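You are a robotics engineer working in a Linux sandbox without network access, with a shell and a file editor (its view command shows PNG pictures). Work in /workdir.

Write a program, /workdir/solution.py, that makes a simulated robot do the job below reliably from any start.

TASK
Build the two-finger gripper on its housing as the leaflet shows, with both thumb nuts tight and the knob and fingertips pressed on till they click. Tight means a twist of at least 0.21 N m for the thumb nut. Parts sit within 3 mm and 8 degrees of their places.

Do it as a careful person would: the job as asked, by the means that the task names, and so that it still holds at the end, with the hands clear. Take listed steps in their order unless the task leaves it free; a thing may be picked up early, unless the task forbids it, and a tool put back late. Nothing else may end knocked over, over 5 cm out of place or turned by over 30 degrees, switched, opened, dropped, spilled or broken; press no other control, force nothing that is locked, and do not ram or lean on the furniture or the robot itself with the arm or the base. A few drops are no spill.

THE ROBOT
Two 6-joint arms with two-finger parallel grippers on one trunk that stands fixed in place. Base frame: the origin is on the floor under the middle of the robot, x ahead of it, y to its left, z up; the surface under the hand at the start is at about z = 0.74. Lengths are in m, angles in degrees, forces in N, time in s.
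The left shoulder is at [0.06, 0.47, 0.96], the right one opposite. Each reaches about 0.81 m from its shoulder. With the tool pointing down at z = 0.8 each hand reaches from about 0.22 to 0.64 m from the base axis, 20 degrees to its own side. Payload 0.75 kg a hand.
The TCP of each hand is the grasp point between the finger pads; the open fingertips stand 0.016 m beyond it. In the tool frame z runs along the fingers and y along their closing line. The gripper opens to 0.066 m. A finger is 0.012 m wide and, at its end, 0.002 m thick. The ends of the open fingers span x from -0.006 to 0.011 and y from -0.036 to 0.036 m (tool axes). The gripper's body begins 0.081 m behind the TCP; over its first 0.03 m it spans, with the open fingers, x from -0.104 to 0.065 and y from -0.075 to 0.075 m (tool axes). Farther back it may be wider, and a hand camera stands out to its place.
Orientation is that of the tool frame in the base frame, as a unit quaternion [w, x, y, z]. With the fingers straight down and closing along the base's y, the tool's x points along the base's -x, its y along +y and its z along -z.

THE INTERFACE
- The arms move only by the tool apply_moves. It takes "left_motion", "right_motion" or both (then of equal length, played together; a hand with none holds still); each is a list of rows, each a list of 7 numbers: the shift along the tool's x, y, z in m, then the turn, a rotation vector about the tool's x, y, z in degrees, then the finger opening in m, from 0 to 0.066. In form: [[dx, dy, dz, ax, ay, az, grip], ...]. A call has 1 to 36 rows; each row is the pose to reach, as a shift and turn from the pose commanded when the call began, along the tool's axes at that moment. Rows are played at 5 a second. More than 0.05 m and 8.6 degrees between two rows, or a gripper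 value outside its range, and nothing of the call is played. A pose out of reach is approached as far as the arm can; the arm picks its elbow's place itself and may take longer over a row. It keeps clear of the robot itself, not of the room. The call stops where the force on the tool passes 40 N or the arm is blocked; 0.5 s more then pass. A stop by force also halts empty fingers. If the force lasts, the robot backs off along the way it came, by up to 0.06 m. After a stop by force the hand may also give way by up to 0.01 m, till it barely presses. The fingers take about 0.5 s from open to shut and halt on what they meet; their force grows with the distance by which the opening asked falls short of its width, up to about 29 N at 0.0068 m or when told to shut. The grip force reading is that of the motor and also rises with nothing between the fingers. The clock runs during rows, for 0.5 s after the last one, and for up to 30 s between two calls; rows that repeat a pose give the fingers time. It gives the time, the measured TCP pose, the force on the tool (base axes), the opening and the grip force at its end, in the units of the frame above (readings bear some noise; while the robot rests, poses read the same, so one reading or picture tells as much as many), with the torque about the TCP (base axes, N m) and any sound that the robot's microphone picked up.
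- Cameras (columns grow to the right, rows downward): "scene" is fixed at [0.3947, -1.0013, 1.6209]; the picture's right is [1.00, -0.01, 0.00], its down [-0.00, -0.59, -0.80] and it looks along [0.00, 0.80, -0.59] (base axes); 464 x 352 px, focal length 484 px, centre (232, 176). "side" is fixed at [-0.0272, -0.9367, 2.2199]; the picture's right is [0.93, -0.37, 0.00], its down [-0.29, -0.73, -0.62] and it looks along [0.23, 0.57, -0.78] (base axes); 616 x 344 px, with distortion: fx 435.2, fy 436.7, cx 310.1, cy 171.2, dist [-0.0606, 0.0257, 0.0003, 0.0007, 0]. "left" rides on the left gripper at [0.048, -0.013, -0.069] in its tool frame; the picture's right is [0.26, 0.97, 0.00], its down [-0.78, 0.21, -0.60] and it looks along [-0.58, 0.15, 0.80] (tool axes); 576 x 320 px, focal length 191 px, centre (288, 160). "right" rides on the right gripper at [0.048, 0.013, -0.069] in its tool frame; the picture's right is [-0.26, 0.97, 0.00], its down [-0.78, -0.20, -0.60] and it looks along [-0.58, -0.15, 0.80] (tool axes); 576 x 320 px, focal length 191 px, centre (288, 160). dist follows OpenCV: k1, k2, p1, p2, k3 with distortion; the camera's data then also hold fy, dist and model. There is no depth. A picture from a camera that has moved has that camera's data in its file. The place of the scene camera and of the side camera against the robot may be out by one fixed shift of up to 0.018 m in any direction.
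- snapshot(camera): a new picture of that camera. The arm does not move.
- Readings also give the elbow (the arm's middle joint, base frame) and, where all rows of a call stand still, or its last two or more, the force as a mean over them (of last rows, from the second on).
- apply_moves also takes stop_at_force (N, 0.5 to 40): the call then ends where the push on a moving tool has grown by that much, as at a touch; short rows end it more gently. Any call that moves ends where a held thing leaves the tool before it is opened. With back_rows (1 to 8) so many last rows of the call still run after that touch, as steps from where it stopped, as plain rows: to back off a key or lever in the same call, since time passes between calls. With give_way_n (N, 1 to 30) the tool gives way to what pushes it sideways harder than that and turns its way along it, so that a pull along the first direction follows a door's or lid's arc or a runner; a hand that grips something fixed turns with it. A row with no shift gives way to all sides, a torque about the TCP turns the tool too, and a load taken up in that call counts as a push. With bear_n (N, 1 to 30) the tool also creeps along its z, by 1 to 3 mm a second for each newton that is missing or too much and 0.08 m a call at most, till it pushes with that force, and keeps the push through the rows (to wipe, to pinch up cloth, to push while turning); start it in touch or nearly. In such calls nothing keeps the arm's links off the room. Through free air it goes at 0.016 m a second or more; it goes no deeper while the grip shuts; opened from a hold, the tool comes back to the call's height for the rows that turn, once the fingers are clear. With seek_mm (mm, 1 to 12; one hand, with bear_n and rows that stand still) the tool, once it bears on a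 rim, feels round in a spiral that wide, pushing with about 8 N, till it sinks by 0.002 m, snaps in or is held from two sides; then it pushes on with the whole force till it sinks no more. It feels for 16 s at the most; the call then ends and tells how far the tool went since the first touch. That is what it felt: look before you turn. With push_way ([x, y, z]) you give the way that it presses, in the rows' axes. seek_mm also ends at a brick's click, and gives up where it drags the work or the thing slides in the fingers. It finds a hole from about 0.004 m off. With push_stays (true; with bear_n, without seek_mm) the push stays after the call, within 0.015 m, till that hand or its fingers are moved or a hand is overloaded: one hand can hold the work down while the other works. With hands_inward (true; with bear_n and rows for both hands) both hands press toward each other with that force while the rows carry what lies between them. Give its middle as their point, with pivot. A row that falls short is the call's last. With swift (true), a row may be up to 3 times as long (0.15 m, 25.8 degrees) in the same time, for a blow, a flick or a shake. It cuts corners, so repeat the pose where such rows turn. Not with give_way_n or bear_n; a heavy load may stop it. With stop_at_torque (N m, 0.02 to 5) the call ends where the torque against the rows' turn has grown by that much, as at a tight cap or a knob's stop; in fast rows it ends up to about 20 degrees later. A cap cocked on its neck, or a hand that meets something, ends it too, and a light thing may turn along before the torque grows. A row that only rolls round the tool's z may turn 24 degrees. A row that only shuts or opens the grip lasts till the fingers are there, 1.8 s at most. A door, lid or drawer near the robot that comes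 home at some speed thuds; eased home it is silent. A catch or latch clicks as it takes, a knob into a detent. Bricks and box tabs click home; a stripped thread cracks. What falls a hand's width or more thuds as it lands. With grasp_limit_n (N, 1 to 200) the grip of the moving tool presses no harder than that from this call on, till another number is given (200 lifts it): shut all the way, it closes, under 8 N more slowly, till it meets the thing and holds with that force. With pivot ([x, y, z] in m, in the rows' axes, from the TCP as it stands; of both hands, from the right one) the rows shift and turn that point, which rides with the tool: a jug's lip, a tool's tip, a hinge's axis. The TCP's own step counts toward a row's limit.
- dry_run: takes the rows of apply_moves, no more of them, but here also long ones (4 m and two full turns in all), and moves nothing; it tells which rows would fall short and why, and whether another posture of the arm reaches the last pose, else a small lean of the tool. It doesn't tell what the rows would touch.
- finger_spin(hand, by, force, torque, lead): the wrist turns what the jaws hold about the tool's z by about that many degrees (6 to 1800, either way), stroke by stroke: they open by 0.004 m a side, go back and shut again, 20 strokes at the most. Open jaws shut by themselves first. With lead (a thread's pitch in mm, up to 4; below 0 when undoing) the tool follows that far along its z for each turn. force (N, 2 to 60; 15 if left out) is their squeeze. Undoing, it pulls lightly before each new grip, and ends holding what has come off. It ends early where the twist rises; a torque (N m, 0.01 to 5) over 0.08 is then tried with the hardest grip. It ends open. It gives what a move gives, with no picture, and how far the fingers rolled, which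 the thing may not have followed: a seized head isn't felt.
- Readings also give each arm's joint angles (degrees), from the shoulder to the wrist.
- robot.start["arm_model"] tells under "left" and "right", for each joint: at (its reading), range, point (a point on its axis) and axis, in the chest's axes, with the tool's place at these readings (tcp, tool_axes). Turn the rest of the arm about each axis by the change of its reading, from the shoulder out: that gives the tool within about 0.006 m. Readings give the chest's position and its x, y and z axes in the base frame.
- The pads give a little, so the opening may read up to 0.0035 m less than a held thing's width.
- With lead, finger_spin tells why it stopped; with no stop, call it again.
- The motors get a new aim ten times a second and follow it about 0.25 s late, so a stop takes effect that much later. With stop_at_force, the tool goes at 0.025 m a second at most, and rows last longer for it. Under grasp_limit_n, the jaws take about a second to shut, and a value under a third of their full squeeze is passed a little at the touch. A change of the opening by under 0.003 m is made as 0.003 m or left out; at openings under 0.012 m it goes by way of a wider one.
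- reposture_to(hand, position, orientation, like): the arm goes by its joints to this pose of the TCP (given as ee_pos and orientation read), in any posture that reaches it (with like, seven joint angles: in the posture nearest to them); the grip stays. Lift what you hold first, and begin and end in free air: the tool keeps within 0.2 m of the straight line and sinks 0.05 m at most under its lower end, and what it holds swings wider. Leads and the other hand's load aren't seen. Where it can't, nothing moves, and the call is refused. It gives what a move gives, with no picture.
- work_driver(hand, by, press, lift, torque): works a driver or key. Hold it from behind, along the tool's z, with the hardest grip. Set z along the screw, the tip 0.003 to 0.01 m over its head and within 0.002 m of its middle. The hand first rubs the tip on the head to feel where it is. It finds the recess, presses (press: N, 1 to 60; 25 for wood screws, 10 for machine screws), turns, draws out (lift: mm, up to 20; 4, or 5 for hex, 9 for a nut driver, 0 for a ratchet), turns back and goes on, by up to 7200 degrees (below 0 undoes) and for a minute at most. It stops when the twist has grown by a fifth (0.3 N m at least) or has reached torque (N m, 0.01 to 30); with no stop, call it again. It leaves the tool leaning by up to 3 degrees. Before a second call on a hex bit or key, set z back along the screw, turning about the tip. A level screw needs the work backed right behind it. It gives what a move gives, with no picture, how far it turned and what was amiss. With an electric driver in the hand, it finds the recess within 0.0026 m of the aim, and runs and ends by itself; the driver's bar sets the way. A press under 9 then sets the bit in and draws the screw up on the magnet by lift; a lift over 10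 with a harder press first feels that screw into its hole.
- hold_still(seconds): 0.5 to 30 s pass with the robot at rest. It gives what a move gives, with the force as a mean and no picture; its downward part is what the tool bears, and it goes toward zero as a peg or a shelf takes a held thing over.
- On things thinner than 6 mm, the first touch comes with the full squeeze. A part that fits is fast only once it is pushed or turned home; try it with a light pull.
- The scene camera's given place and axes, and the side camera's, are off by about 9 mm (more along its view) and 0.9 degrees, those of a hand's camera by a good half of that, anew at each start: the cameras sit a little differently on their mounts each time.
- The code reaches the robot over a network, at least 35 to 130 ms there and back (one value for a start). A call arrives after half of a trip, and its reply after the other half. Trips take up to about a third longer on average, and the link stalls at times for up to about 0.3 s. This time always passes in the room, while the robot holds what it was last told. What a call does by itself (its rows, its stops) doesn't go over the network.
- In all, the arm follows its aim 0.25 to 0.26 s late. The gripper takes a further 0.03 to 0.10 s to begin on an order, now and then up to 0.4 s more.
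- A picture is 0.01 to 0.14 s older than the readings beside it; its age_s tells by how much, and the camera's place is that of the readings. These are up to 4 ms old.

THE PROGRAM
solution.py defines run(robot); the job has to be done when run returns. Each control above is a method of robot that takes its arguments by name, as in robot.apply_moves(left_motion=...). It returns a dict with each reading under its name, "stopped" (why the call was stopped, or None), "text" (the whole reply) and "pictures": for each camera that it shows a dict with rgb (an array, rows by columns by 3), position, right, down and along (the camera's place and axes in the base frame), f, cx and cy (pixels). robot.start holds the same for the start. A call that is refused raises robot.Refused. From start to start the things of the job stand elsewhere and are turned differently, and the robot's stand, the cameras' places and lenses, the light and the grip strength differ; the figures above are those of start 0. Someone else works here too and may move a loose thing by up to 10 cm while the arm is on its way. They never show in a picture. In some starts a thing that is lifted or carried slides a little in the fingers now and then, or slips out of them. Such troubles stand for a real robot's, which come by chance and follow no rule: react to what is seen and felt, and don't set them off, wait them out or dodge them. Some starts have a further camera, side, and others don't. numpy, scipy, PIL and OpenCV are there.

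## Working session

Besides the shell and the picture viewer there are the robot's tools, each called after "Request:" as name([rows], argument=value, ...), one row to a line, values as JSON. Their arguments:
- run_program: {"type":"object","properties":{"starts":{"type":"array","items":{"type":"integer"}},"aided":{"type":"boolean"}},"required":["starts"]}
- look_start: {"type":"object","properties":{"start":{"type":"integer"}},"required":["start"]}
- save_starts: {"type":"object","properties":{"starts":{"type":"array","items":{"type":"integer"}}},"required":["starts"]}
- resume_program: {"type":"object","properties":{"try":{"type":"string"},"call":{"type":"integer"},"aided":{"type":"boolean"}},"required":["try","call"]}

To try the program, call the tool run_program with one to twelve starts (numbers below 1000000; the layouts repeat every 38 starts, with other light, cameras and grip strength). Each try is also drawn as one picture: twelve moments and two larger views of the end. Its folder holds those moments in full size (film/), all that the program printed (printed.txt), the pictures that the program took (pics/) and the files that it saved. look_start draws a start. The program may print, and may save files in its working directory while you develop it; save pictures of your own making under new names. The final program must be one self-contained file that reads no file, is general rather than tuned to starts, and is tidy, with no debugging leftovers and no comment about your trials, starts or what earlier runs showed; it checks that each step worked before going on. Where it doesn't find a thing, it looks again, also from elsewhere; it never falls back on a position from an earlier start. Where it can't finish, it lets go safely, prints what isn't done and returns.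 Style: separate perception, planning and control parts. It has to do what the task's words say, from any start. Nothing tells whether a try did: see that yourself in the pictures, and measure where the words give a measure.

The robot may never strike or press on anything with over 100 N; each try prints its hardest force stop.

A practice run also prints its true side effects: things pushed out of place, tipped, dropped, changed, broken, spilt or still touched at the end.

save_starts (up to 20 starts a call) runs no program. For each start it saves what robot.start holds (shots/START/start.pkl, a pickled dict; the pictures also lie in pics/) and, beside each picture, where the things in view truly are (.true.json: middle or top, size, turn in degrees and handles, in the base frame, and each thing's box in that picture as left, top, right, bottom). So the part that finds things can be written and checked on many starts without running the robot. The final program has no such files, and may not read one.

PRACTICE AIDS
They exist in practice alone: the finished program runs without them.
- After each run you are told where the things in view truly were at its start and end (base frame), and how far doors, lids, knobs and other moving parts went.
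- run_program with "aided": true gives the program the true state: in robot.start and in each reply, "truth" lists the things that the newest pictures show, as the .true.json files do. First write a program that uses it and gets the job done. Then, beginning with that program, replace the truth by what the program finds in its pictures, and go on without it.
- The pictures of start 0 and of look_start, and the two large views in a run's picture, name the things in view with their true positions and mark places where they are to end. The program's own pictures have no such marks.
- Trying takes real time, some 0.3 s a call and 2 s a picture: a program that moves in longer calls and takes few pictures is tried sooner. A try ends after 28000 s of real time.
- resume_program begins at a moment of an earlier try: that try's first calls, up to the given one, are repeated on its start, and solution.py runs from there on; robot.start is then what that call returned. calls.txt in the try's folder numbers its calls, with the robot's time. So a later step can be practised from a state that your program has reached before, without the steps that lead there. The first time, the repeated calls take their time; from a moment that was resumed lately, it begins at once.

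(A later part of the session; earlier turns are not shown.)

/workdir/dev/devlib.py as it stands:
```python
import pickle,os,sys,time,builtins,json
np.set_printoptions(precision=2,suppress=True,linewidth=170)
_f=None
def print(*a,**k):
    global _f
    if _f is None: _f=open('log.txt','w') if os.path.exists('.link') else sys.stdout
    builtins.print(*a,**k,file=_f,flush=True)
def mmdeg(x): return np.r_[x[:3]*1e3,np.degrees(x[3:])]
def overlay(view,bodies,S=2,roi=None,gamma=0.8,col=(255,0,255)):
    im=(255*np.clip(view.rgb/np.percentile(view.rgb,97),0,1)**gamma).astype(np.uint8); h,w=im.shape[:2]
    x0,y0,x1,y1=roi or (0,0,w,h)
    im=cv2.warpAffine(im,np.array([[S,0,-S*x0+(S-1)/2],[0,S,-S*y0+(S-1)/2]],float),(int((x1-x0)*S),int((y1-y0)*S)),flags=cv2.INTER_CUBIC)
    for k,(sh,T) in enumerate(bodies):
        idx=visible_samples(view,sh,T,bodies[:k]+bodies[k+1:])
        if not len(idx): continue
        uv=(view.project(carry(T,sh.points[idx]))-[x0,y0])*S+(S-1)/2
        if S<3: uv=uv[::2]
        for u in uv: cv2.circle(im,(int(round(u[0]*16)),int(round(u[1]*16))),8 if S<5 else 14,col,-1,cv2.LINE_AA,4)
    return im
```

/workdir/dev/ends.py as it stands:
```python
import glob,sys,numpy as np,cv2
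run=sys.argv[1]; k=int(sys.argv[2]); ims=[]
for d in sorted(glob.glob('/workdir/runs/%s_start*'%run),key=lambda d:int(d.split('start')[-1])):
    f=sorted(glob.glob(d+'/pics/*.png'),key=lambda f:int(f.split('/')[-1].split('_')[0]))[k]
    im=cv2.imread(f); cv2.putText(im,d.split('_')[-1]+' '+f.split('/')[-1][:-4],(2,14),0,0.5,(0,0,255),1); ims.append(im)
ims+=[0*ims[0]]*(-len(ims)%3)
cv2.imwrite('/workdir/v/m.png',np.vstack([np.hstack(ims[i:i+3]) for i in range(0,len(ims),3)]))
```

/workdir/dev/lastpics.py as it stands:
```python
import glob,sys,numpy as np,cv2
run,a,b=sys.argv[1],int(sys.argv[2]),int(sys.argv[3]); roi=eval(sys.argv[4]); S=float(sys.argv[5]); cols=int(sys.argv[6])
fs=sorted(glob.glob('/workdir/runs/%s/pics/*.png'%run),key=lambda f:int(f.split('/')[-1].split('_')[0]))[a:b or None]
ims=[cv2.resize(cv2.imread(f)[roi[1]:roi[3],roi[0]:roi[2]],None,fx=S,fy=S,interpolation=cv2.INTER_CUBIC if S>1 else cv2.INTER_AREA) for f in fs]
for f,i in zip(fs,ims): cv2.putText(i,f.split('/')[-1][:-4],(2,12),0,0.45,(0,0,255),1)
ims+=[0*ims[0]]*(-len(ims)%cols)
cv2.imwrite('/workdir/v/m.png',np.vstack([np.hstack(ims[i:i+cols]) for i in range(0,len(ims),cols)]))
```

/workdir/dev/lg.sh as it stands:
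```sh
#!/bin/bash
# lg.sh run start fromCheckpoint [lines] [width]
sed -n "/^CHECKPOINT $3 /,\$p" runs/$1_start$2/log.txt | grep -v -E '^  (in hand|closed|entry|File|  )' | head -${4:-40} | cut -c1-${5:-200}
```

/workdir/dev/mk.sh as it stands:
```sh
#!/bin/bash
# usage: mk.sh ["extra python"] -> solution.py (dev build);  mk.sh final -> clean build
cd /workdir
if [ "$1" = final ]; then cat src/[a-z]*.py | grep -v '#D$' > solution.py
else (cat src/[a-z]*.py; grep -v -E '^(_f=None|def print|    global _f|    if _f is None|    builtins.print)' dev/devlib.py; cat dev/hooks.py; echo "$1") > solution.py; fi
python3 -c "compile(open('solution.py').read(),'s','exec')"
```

View /workdir/v/m.png

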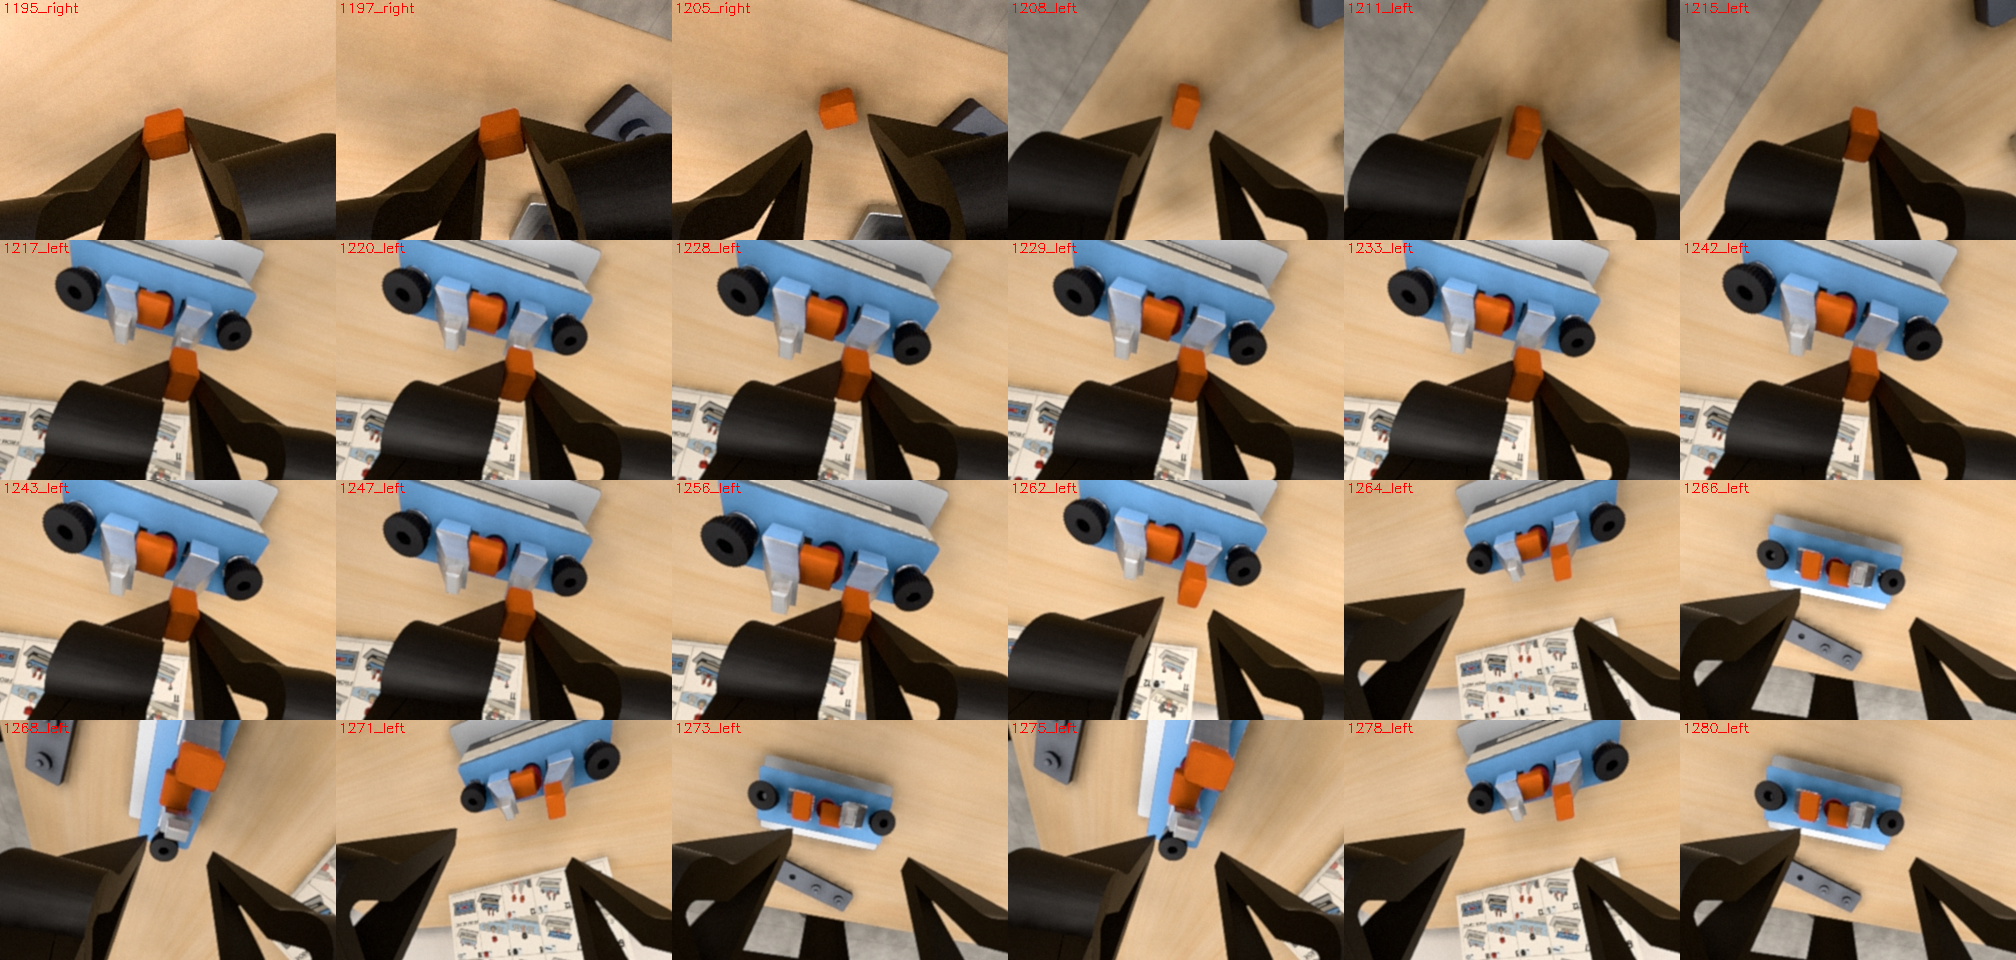

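```bash
cd /workdir; python3 dev/ends.py 043 -1; cp v/m.png v/ends.png; python3 dev/lastpics.py 043_start95 -74 -50 "(120,0,456,240)" 1 6; sed -n 1020,1150p runs/043_start95/calls.txt | awk '{printf "%s:%s:%s ", $1,$2,substr($4,1,4)}'
```

```text
1020:1368.2:appl 1021:1369.3:appl 1022:1369.4:snap 1023:1370.3:appl 1024:1371.0:appl 1025:1372.2:appl 1026:1373.5:appl 1027:1373.6:snap 1028:1376.3:appl 1029:1376.4:snap 1030:1378.1:appl 1031:1378.8:appl 1032:1379.6:appl 1033:1380.3:appl 1034:1381.1:appl 1035:1381.8:appl 1036:1382.8:appl 1037:1384.1:appl 1038:1384.2:snap 1039:1389.1:appl 1040:1394.3:appl 1041:1394.3:snap 1042:1395.4:appl 1043:1396.5:appl 1044:1396.6:snap 1045:1397.5:appl 1046:1398.3:appl 1047:1399.0:appl 1048:1400.2:appl 1049:1401.5:appl 1050:1401.6:snap 1051:1406.2:appl 1052:1406.2:snap 1053:1407.4:appl 1054:1408.3:appl 1055:1408.4:snap 1056:1409.7:appl 1057:1410.4:appl 1058:1411.2:appl 1059:1412.0:appl 1060:1412.7:appl 1061:1413.5:appl 1062:1414.2:appl 1063:1415.1:appl 1064:1432.4:appl 1065:1432.5:snap 1066:1432.9:snap 1067:1434.4:appl 1068:1435.2:repo 1069:1436.1:appl 1070:1436.2:snap 1071:1437.3:appl 1072:1438.1:appl 1073:1438.9:appl 1074:1439.7:appl 1075:1440.4:appl 1076:1441.2:appl 1077:1441.9:appl 1078:1442.8:appl 1079:1460.1:appl 1080:1460.2:snap 1081:1460.7:snap 1082:1462.4:appl 1083:1463.2:repo 1084:1464.1:appl 1085:1464.2:snap 1086:1465.5:appl 1087:1466.2:appl 1088:1467.0:appl 1089:1467.7:appl 1090:1468.5:appl 1091:1469.3:appl 1092:1470.1:appl 1093:1470.8:appl 1094:1471.6:appl 1095:1472.3:appl 1096:1473.1:appl 1097:1490.4:appl 1098:1490.5:snap 1099:1491.0:snap 1100:1494.0:appl 1101:1495.5:appl 1102:1496.3:repo 1103:1496.4:snap 1104:1500.0:appl 1105:1500.0:snap 1106:1503.0:appl 1107:1503.0:snap 1108:1508.5:appl 1109:1508.6:snap 1110:1510.5:appl 1111:1511.5:appl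 1112:1512.2:appl 1113:1513.0:appl 1114:1513.7:appl 1115:1514.5:appl 1116:1515.2:appl 1117:1516.0:appl 1118:1516.8:appl 1119:1518.1:appl 1120:1519.3:appl 1121:1519.3:snap 1122:1522.9:appl 1123:1523.0:snap 1124:1526.0:appl 1125:1526.0:snap 1126:1532.8:appl 1127:1537.0:appl 1128:1537.1:snap 1129:1537.9:appl 1130:1539.1:appl 1131:1539.1:snap 1132:1539.9:appl 1133:1541.1:appl 1134:1542.5:appl 1135:1542.6:snap 1136:1545.5:appl 1137:1545.5:snap 1138:1547.2:appl 1139:1548.0:appl 1140:1548.7:appl 1141:1549.6:appl 1142:1550.3:appl 1143:1551.5:appl 1144:1552.8:appl 1145:1552.9:snap 1146:1557.6:appl 1147:1563.4:appl 1148:1563.5:snap 1149:1564.5:appl 1150:1565.7:appl 
```

View /workdir/v/m.png

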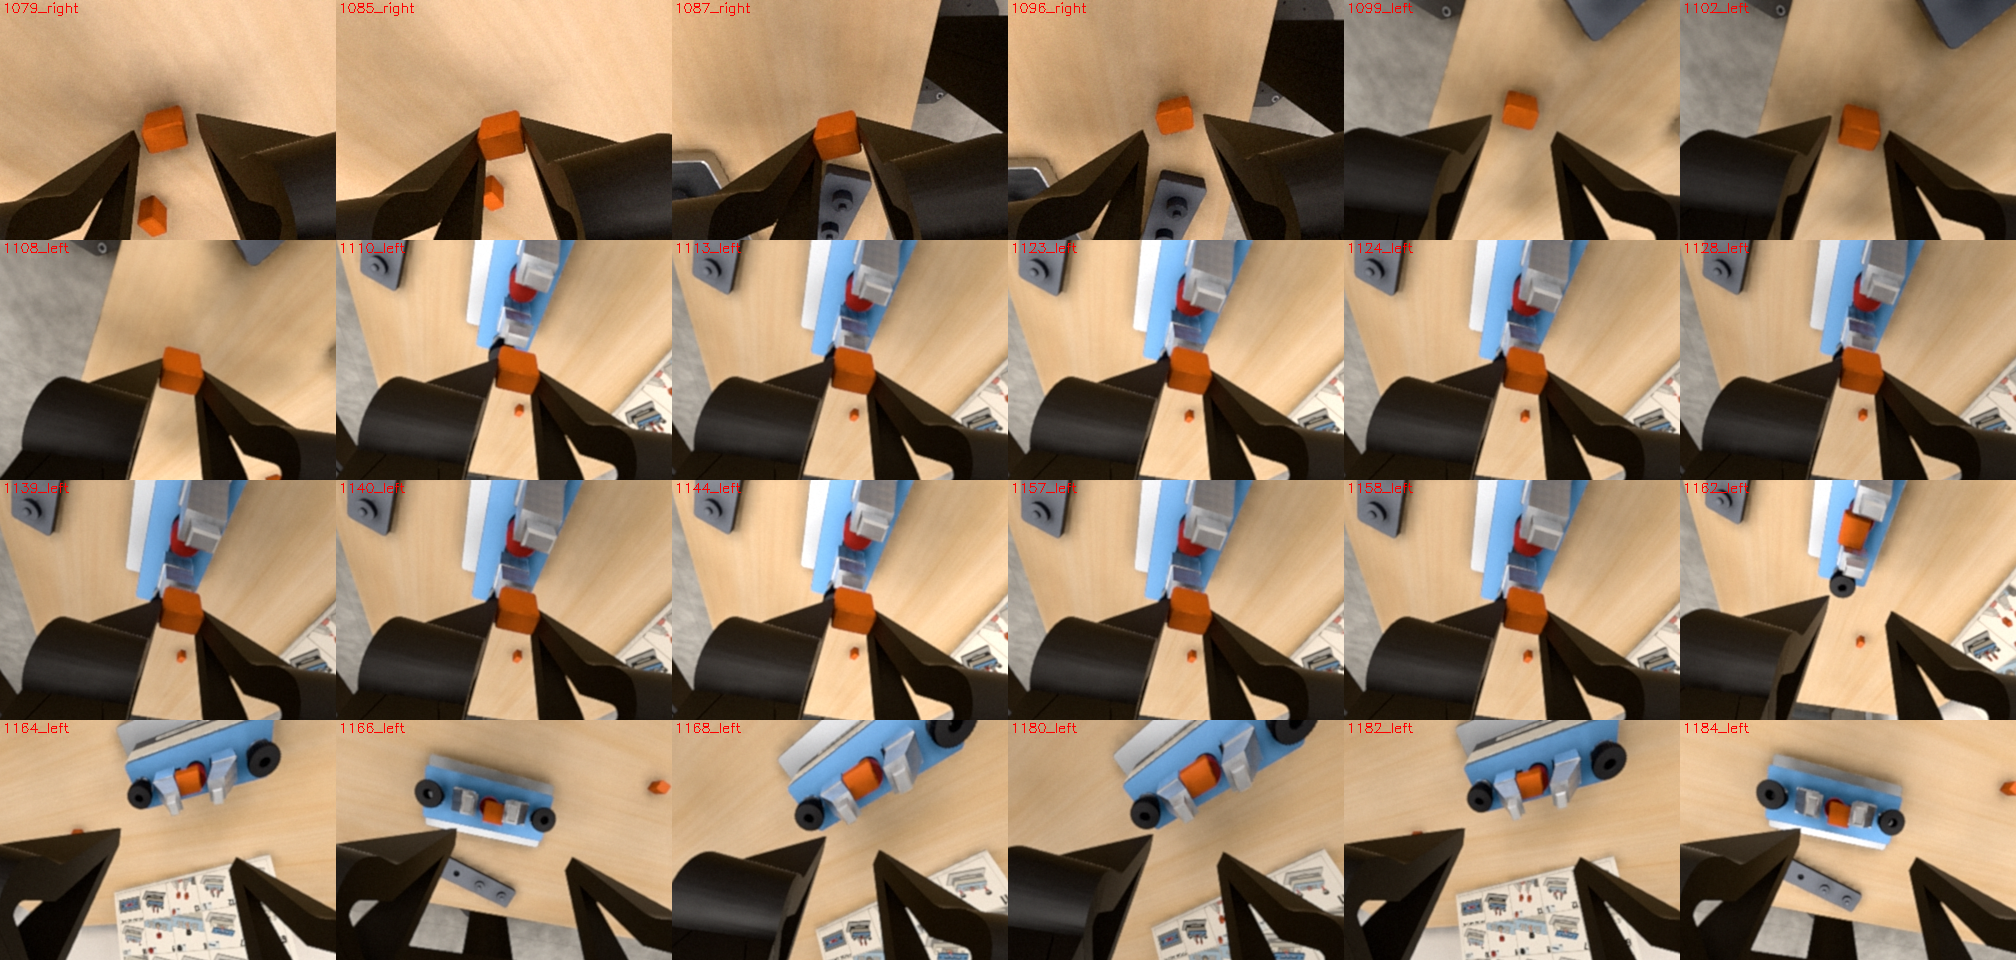

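View /workdir/v/ends.png

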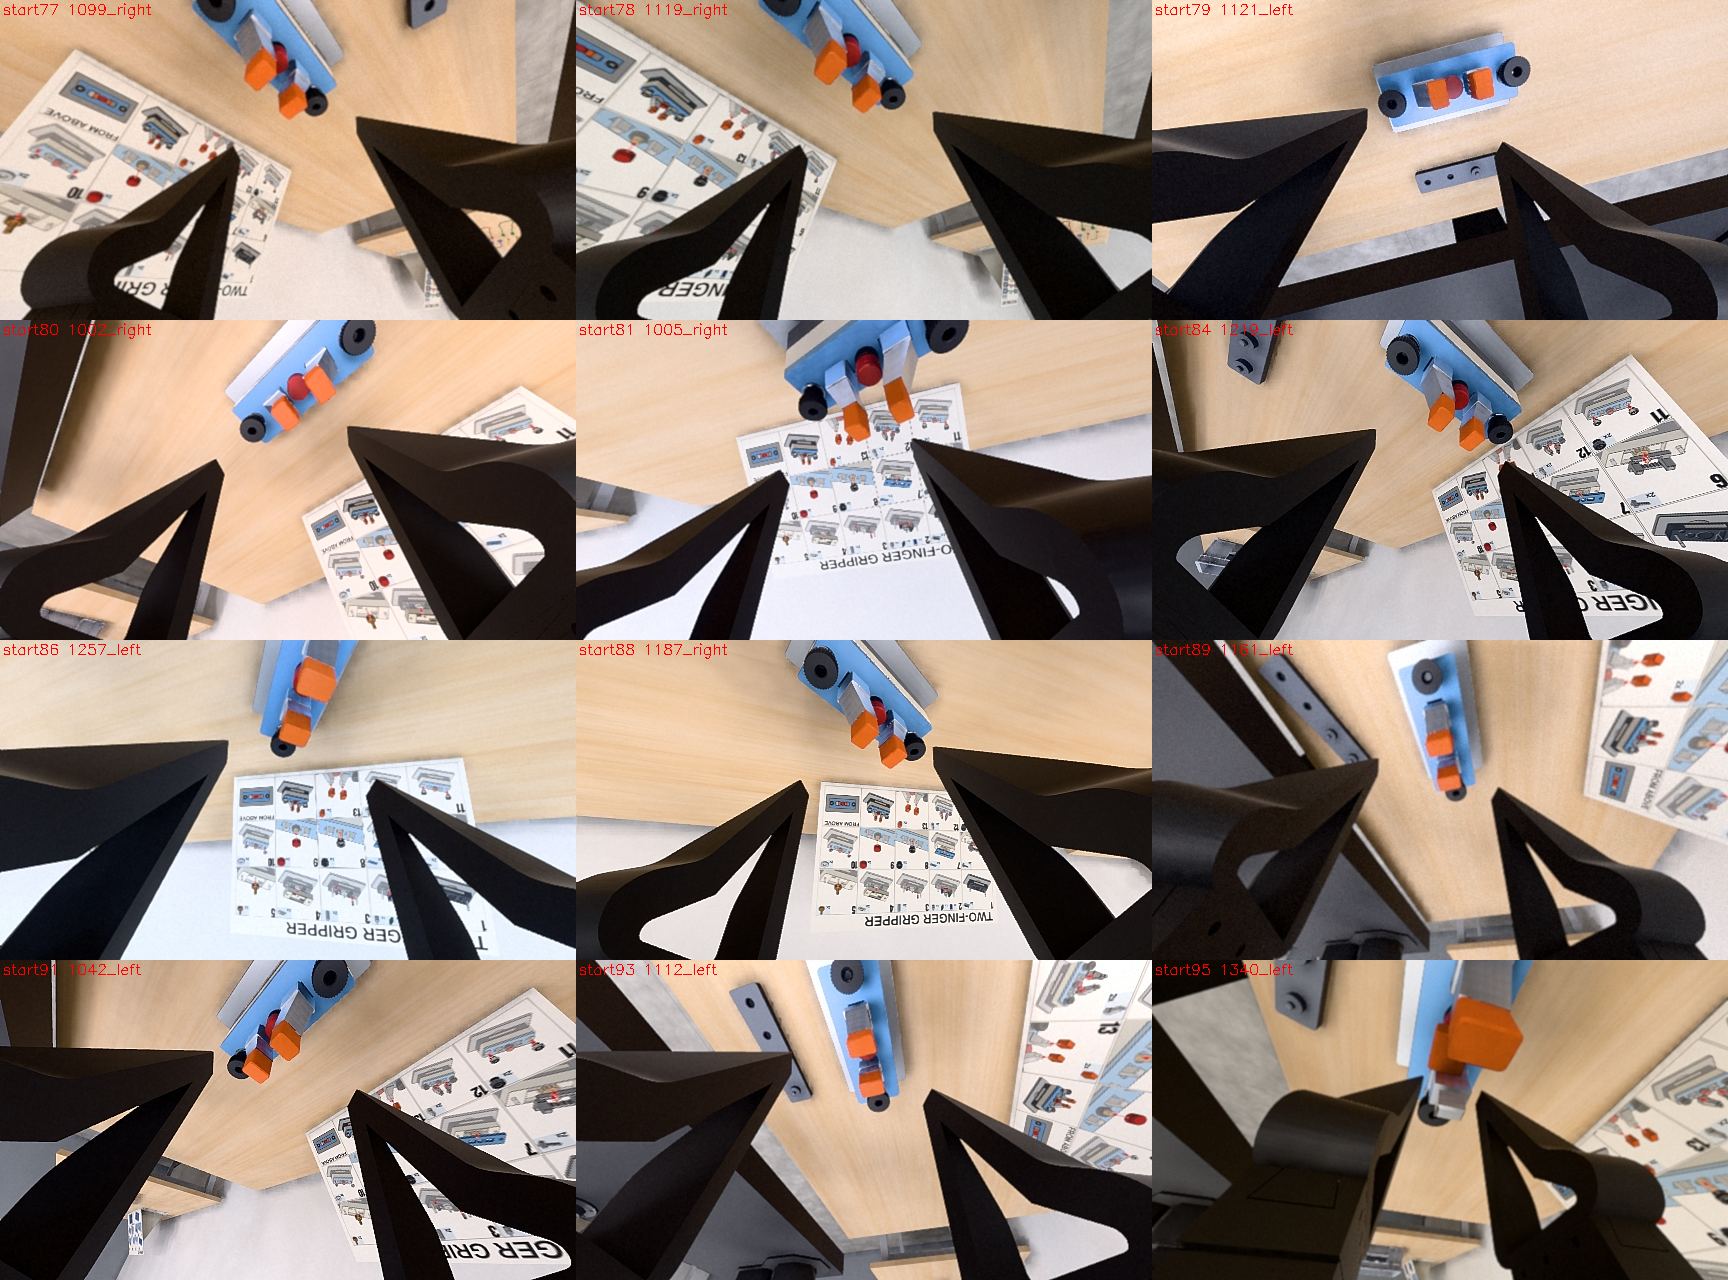

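```bash
cd /workdir; dev/mk.sh
```

```text
(no output)
```

Request:
run_program(starts=[95,80], aided=true)

```text
start 95: the program ran to its end; ended at 1577 s after 1178 calls; force stops 0; side effects: none; picture: runs/044_start95/film.png
truly, at the start (base frame, m): gripper housing middle [0.463, 0.096, 0.792], turned -88.0 degrees; motor middle [0.343, 0.505, 0.772], turned 132.0 degrees; driver board middle [0.456, 0.296, 0.756], turned 34.0 degrees; capacitor middle [0.398, 0.254, 0.756], turned 166.0 degrees; rack guide middle [0.598, 0.251, 0.755], turned 104.0 degrees; gripper cover middle [0.6, 0.446, 0.744], turned -147.0 degrees; pinion middle [0.617, 0.061, 0.76], turned 50.0 degrees; guide bush middle [0.416, -0.212, 0.748], turned -176.0 degrees; dowel pin middle [0.295, -0.087, 0.753], turned 11.0 degrees; toothed rack middle [0.515, -0.071, 0.76], turned 76.0 degrees; thick washer middle [0.325, 0.084, 0.766], turned -106.0 degrees; gripper finger middle [0.554, 0.064, 0.772], turned -76.0 degrees; dowel pin middle [0.419, 0.361, 0.753], turned -143.0 degrees; toothed rack middle [0.319, -0.146, 0.76], turned -157.0 degrees; thick washer middle [0.312, 0.039, 0.766], turned -106.0 degrees; gripper finger middle [0.444, -0.083, 0.772], turned 3.0 degrees
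truly, at the end (base frame, m): gripper housing middle [0.461, 0.097, 0.792], turned -89.0 degrees; motor middle [0.461, 0.097, 0.799], turned 57.0 degrees; driver board middle [0.461, 0.127, 0.79], turned -89.0 degrees; capacitor middle [0.462, 0.067, 0.79], turned 152.0 degrees; rack guide middle [0.462, 0.096, 0.809], turned 91.0 degrees; gripper cover middle [0.461, 0.096, 0.828], turned 91.0 degrees; pinion middle [0.461, 0.096, 0.831], turned 67.0 degrees; guide bush middle [0.461, 0.097, 0.833], turned -143.0 degrees; toothed rack middle [0.454, 0.095, 0.831], turned 91.0 degrees; thick washer middle [0.46, 0.159, 0.834], turned -88.0 degrees; gripper finger middle [0.46, 0.12, 0.866], turned 91.0 degrees; dowel pin middle [0.445, 0.046, 0.794], turned -124.0 degrees; toothed rack middle [0.469, 0.096, 0.831], turned -89.0 degrees; thick washer middle [0.463, 0.033, 0.834], turned -88.0 degrees; gripper finger middle [0.462, 0.071, 0.866], turned -89.0 degrees; pinion knob middle [0.461, 0.096, 0.85], turned 177.0 degrees
Setback with the finger: the finger slipped out of the fingers.
Setback with the fingertip: the fingertip is not where it was.

start 80: the program ran to its end; ended at 1262 s after 992 calls; force stops 0; side effects: none; picture: runs/044_start80/film.png
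truly, at the start (base frame, m): gripper housing middle [0.38, -0.055, 0.792], turned 86.0 degrees; motor middle [0.401, 0.367, 0.772], turned -4.0 degrees; driver board middle [0.343, 0.096, 0.756], turned 62.0 degrees; capacitor middle [0.596, 0.313, 0.756], turned 61.0 degrees; rack guide middle [0.309, 0.222, 0.755], turned 57.0 degrees; gripper cover middle [0.519, 0.253, 0.744], turned -95.0 degrees; pinion middle [0.571, -0.398, 0.76], turned -103.0 degrees; guide bush middle [0.468, -0.15, 0.748], turned 36.0 degrees; dowel pin middle [0.577, 0.036, 0.753], turned -47.0 degrees; toothed rack middle [0.245, -0.166, 0.76], turned 124.0 degrees; thick washer middle [0.242, -0.017, 0.766], turned -101.0 degrees; gripper finger middle [0.295, -0.375, 0.772], turned 71.0 degrees; dowel pin middle [0.369, 0.41, 0.753], turned 25.0 degrees; toothed rack middle [0.39, -0.251, 0.76], turned 77.0 degrees; thick washer middle [0.233, -0.062, 0.766], turned -101.0 degrees; gripper finger middle [0.218, -0.347, 0.772], turned -6.0 degrees
truly, at the end (base frame, m): gripper housing middle [0.38, -0.055, 0.792], turned 86.0 degrees; motor middle [0.38, -0.055, 0.799], turned -112.0 degrees; driver board middle [0.379, -0.086, 0.79], turned 86.0 degrees; capacitor middle [0.382, -0.026, 0.79], turned 12.0 degrees; rack guide middle [0.381, -0.055, 0.809], turned -94.0 degrees; gripper cover middle [0.38, -0.054, 0.828], turned -94.0 degrees; pinion middle [0.38, -0.055, 0.831], turned -46.0 degrees; guide bush middle [0.381, -0.055, 0.833], turned 70.0 degrees; toothed rack middle [0.388, -0.057, 0.831], turned -94.0 degrees; thick washer middle [0.384, 0.008, 0.834], turned 11.0 degrees; gripper finger middle [0.382, -0.03, 0.866], turned 88.0 degrees; toothed rack middle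 [0.373, -0.054, 0.831], turned 86.0 degrees; thick washer middle [0.376, -0.118, 0.834], turned 146.0 degrees; gripper finger middle [0.379, -0.081, 0.866], turned -94.0 degrees; pinion knob middle [0.38, -0.055, 0.85], turned 9.0 degrees; thumb nut middle [0.376, -0.118, 0.848], turned 73.0 degrees
Setback with the guide bush: the guide bush is not where it was.
```

```bash
cd /workdir; cp /tmp/final_042.py solution.py; grep END runs/044_start*/log.txt; dev/lg.sh 044 95 18 70 230; grep -A30 "CHECKPOINT 20" runs/044_start80/log.txt | cut -c1-160
```

```text
runs/044_start80/log.txt:END 20 real 2759 s, cpu 178 s
runs/044_start95/log.txt:END 20 real 3287 s, cpu 237 s
CHECKPOINT 18 call 1041
MOVE fingertip right lean 0 cant 0 0 w 0.021 cost 0.1 t 1290
  see #231 [-0.13 -0.66  0.1 ] 
  see #232 [-0.12 -0.18  0.27] 
  SANK -1.5
  see #233 [ 0.06 -0.15  0.57] fingerti 0.73
  see #234 [-0.36  0.86 -0.06] housing 0.76 fingerti 0.75
  lower 1.5/-1(-0.2,-0.4)1 1.1/2(1.2,1.7)8 1.1/5(1.3,1.7)12r-1
  see #235 [ 0.1  -0.02  0.27] housing 0.74
INSTALL fingertip left lean 15 cant 0 0 w 0.014 cost 1.9 t 1392
  see #236 [ 0.17  0.71 -0.4 ] 
  see #237 [-0.05  0.33  0.13] 
  see #238 [-0.14 -0.01  0.07] fingerti 0.79
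  see #239 [ 0.26 -0.88  0.08] housing 0.69 fingerti 0.79
  see #240 [-0.35 -0.02  0.2 ] housing 0.73 fingerti 0.79
  lower 16.3/2(1.1,-0.4)-0 13.0/1(-0.2,0.1)3 12.1/3(0.1,-0.3)5 7.2/0(0.3,0.7)3 2.9/-2(0.2,0.5)3 1.7/1(1.8,-0.1)8 1.8/4(1.9,-0.6)10
  lower 1.9/2(1.5,-0.6)8 1.7/5(2.1,-0.8)9r1 1.5/7(1.6,0.0)11r4 1.4/9(1.5,0.1)14r6 0.7/12(-0.3,0.4)10r-4heard: snap
  see #241 [ 0.02  0.21 -0.43] housing 0.72 fingerti 0.77
  centre 0.0 -> 0.0
  see #242  housing 0.65
  SEATED fingertip [0.58 0.71 0.98] 0.70
CHECKPOINT 19 call 1102
MOVE fingertip right lean 8 cant 0 0 w 0.021 cost 2.1 t 1417
  see #243 [-0.01  0.06 -0.26] 
  see #244 [-0.19 -0.08 -0.23] 
  see #245 [-0.07  0.11  0.19] fingerti 0.72
  see #246 [0.15 0.41 0.62] housing 0.75 fingerti 0.72
  lower 2.2/0(0.1,0.3)2 0.4/1(0.4,-0.3)3 0.3/4(0.7,0.1)7
  see #247 [ 0.12  0.07 -0.13] housing 0.72
INSTALL fingertip left lean 8 cant 0 0 w 0.014 cost 1.4 t 1460
  see #248 [ 0.23  0.13 -0.29] fingerti 0.02
SETBACK the fingertip is not where it was
  find fingertip 56 e0.74 c0.71 [ 332.51 -121.4 ] 53 e0.69 c0.69 [ 332.51 -121.4 ]
REFOUND fingertip False [ 12.72 -62.17   0.  ]
INSTALL fingertip left lean 22 cant 0 0 w 0.014 cost 6.0 t 1498
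  see #253 [-0.27  0.08  0.2 ] 
  see #254 [-0.22  0.21 -0.33] 
  see #255 [-0.06  0.01  0.21] fingerti 0.76
  see #256 [ 0.46 -0.35 -0.3 ] fingerti 0.82
  see #257 [-0.09 -0.06 -0.09] housing 0.69 fingerti 0.81
  lower 14.3/-0(-0.4,-0.6)4 12.8/1(-0.1,-0.7)0 11.4/2(1.5,-0.7)5 10.3/4(2.2,-1.7)9
  SEEK [ 1.18  1.64  0.14 -0.71 -0.84  0.02] the left tool went since the first touch: [-0.0019, 0.0031, -0.0004] heard: snap stopped in row 2 (left hand): it sank and bears again, or is held fro
  see #258 [ 0.04 -0.13 -0.14] housing 0.72 fingerti 0.78
  centre -1.6 -> 0.5
  see #259  
  SEATED fingertip [0.35 0.46 0.44] 0.75
CHECKPOINT 20 call 1169
  see #262  housing 0.73
  SEATED fingertip [0.62 0.97 0.79] 0.74
  see #263  housing 0.74
  SEATED fingertip [0.76 0.93 1.16] 0.78
  OVERHANG 0.8
  see #266  housing 0.75
  SEATED fingertip [0.29 0.07 0.81] 0.82
  see #267  housing 0.71
  SEATED fingertip [ 0.75  0.29 -0.02] 0.71
  OVERHANG 0.7
END 20 real 3287 s, cpu 237 s
CHECKPOINT 20 call 965
  see #202  housing 0.80
  SEATED fingertip [ 0.16 -0.76  2.4 ] 0.80
  see #203  housing 0.77
  SEATED fingertip [ 0.45 -0.8   1.63] 0.83
  OVERHANG 0.4
  see #206  housing 0.82
  SEATED fingertip [-2.17 -0.66  1.6 ] 0.76
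  see #207  housing 0.84
  SEATED fingertip [-2.44 -0.55  2.18] 0.79
  OVERHANG -2.4
  see #208 [ 0.17 -0.12 -0.19] housing 0.81
  see #209 [-0.14 -0.04 -0.28] housing 0.82
  closed 20.2 31.1 [ 0.38  0.97  0.84 -0.01 -0.08  0.14]
  see #210 [-0.04  0.12  0.33] housing 0.83 fingerti 0.68
  centre -2.5 -> -0.9
  let go [-0.54 -2.76  0.52 -0.67  0.33 -0.1 ]
  see #213  housing 0.81
  SEATED fingertip [-0.71 -0.47  1.05] 0.76
  see #214  housing 0.84
  SEATED fingertip [-1.11 -0.46  1.99] 0.79
  OVERHANG -1.1
END 20 real 2759 s, cpu 178 s
```

```bash
cd /workdir; cmp solution.py runs/043_start93/solution.py && cmp solution.py runs/042_start44/solution.py && echo identical; python3 -c "import solution; print(callable(solution.run))"; grep -c -E "note\(|record\(|checkpoint|open\(|pickle|truth|#D" solution.py; cat runs/04[23]_start*/printed.txt | cut -c1-75 | sed 's/took .*//' | sort | uniq -c
```

```text
identical
True
0
      1 Not finished: the fingertip is not where it was. Still to be done: the last
      1 Setback with the capacitor: the capacitor is not where it was.
      1 Setback with the capacitor: the capacitor slipped out of the fingers.
      1 Setback with the cover: the cover is not where it was.
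      1 Setback with the driver board: the driver board has shifted too far in the 
      9 Setback with the fingertip: the fingertip is not where it was.
      1 Setback with the pinion: the pinion slipped out of the fingers.
      1 Setback with the rack guide: the rack guide is not where it was.
      1 Setback with the thumb nut: the thumb nut is not where it was.
     23 The gripper is built; the thumb nuts 
```

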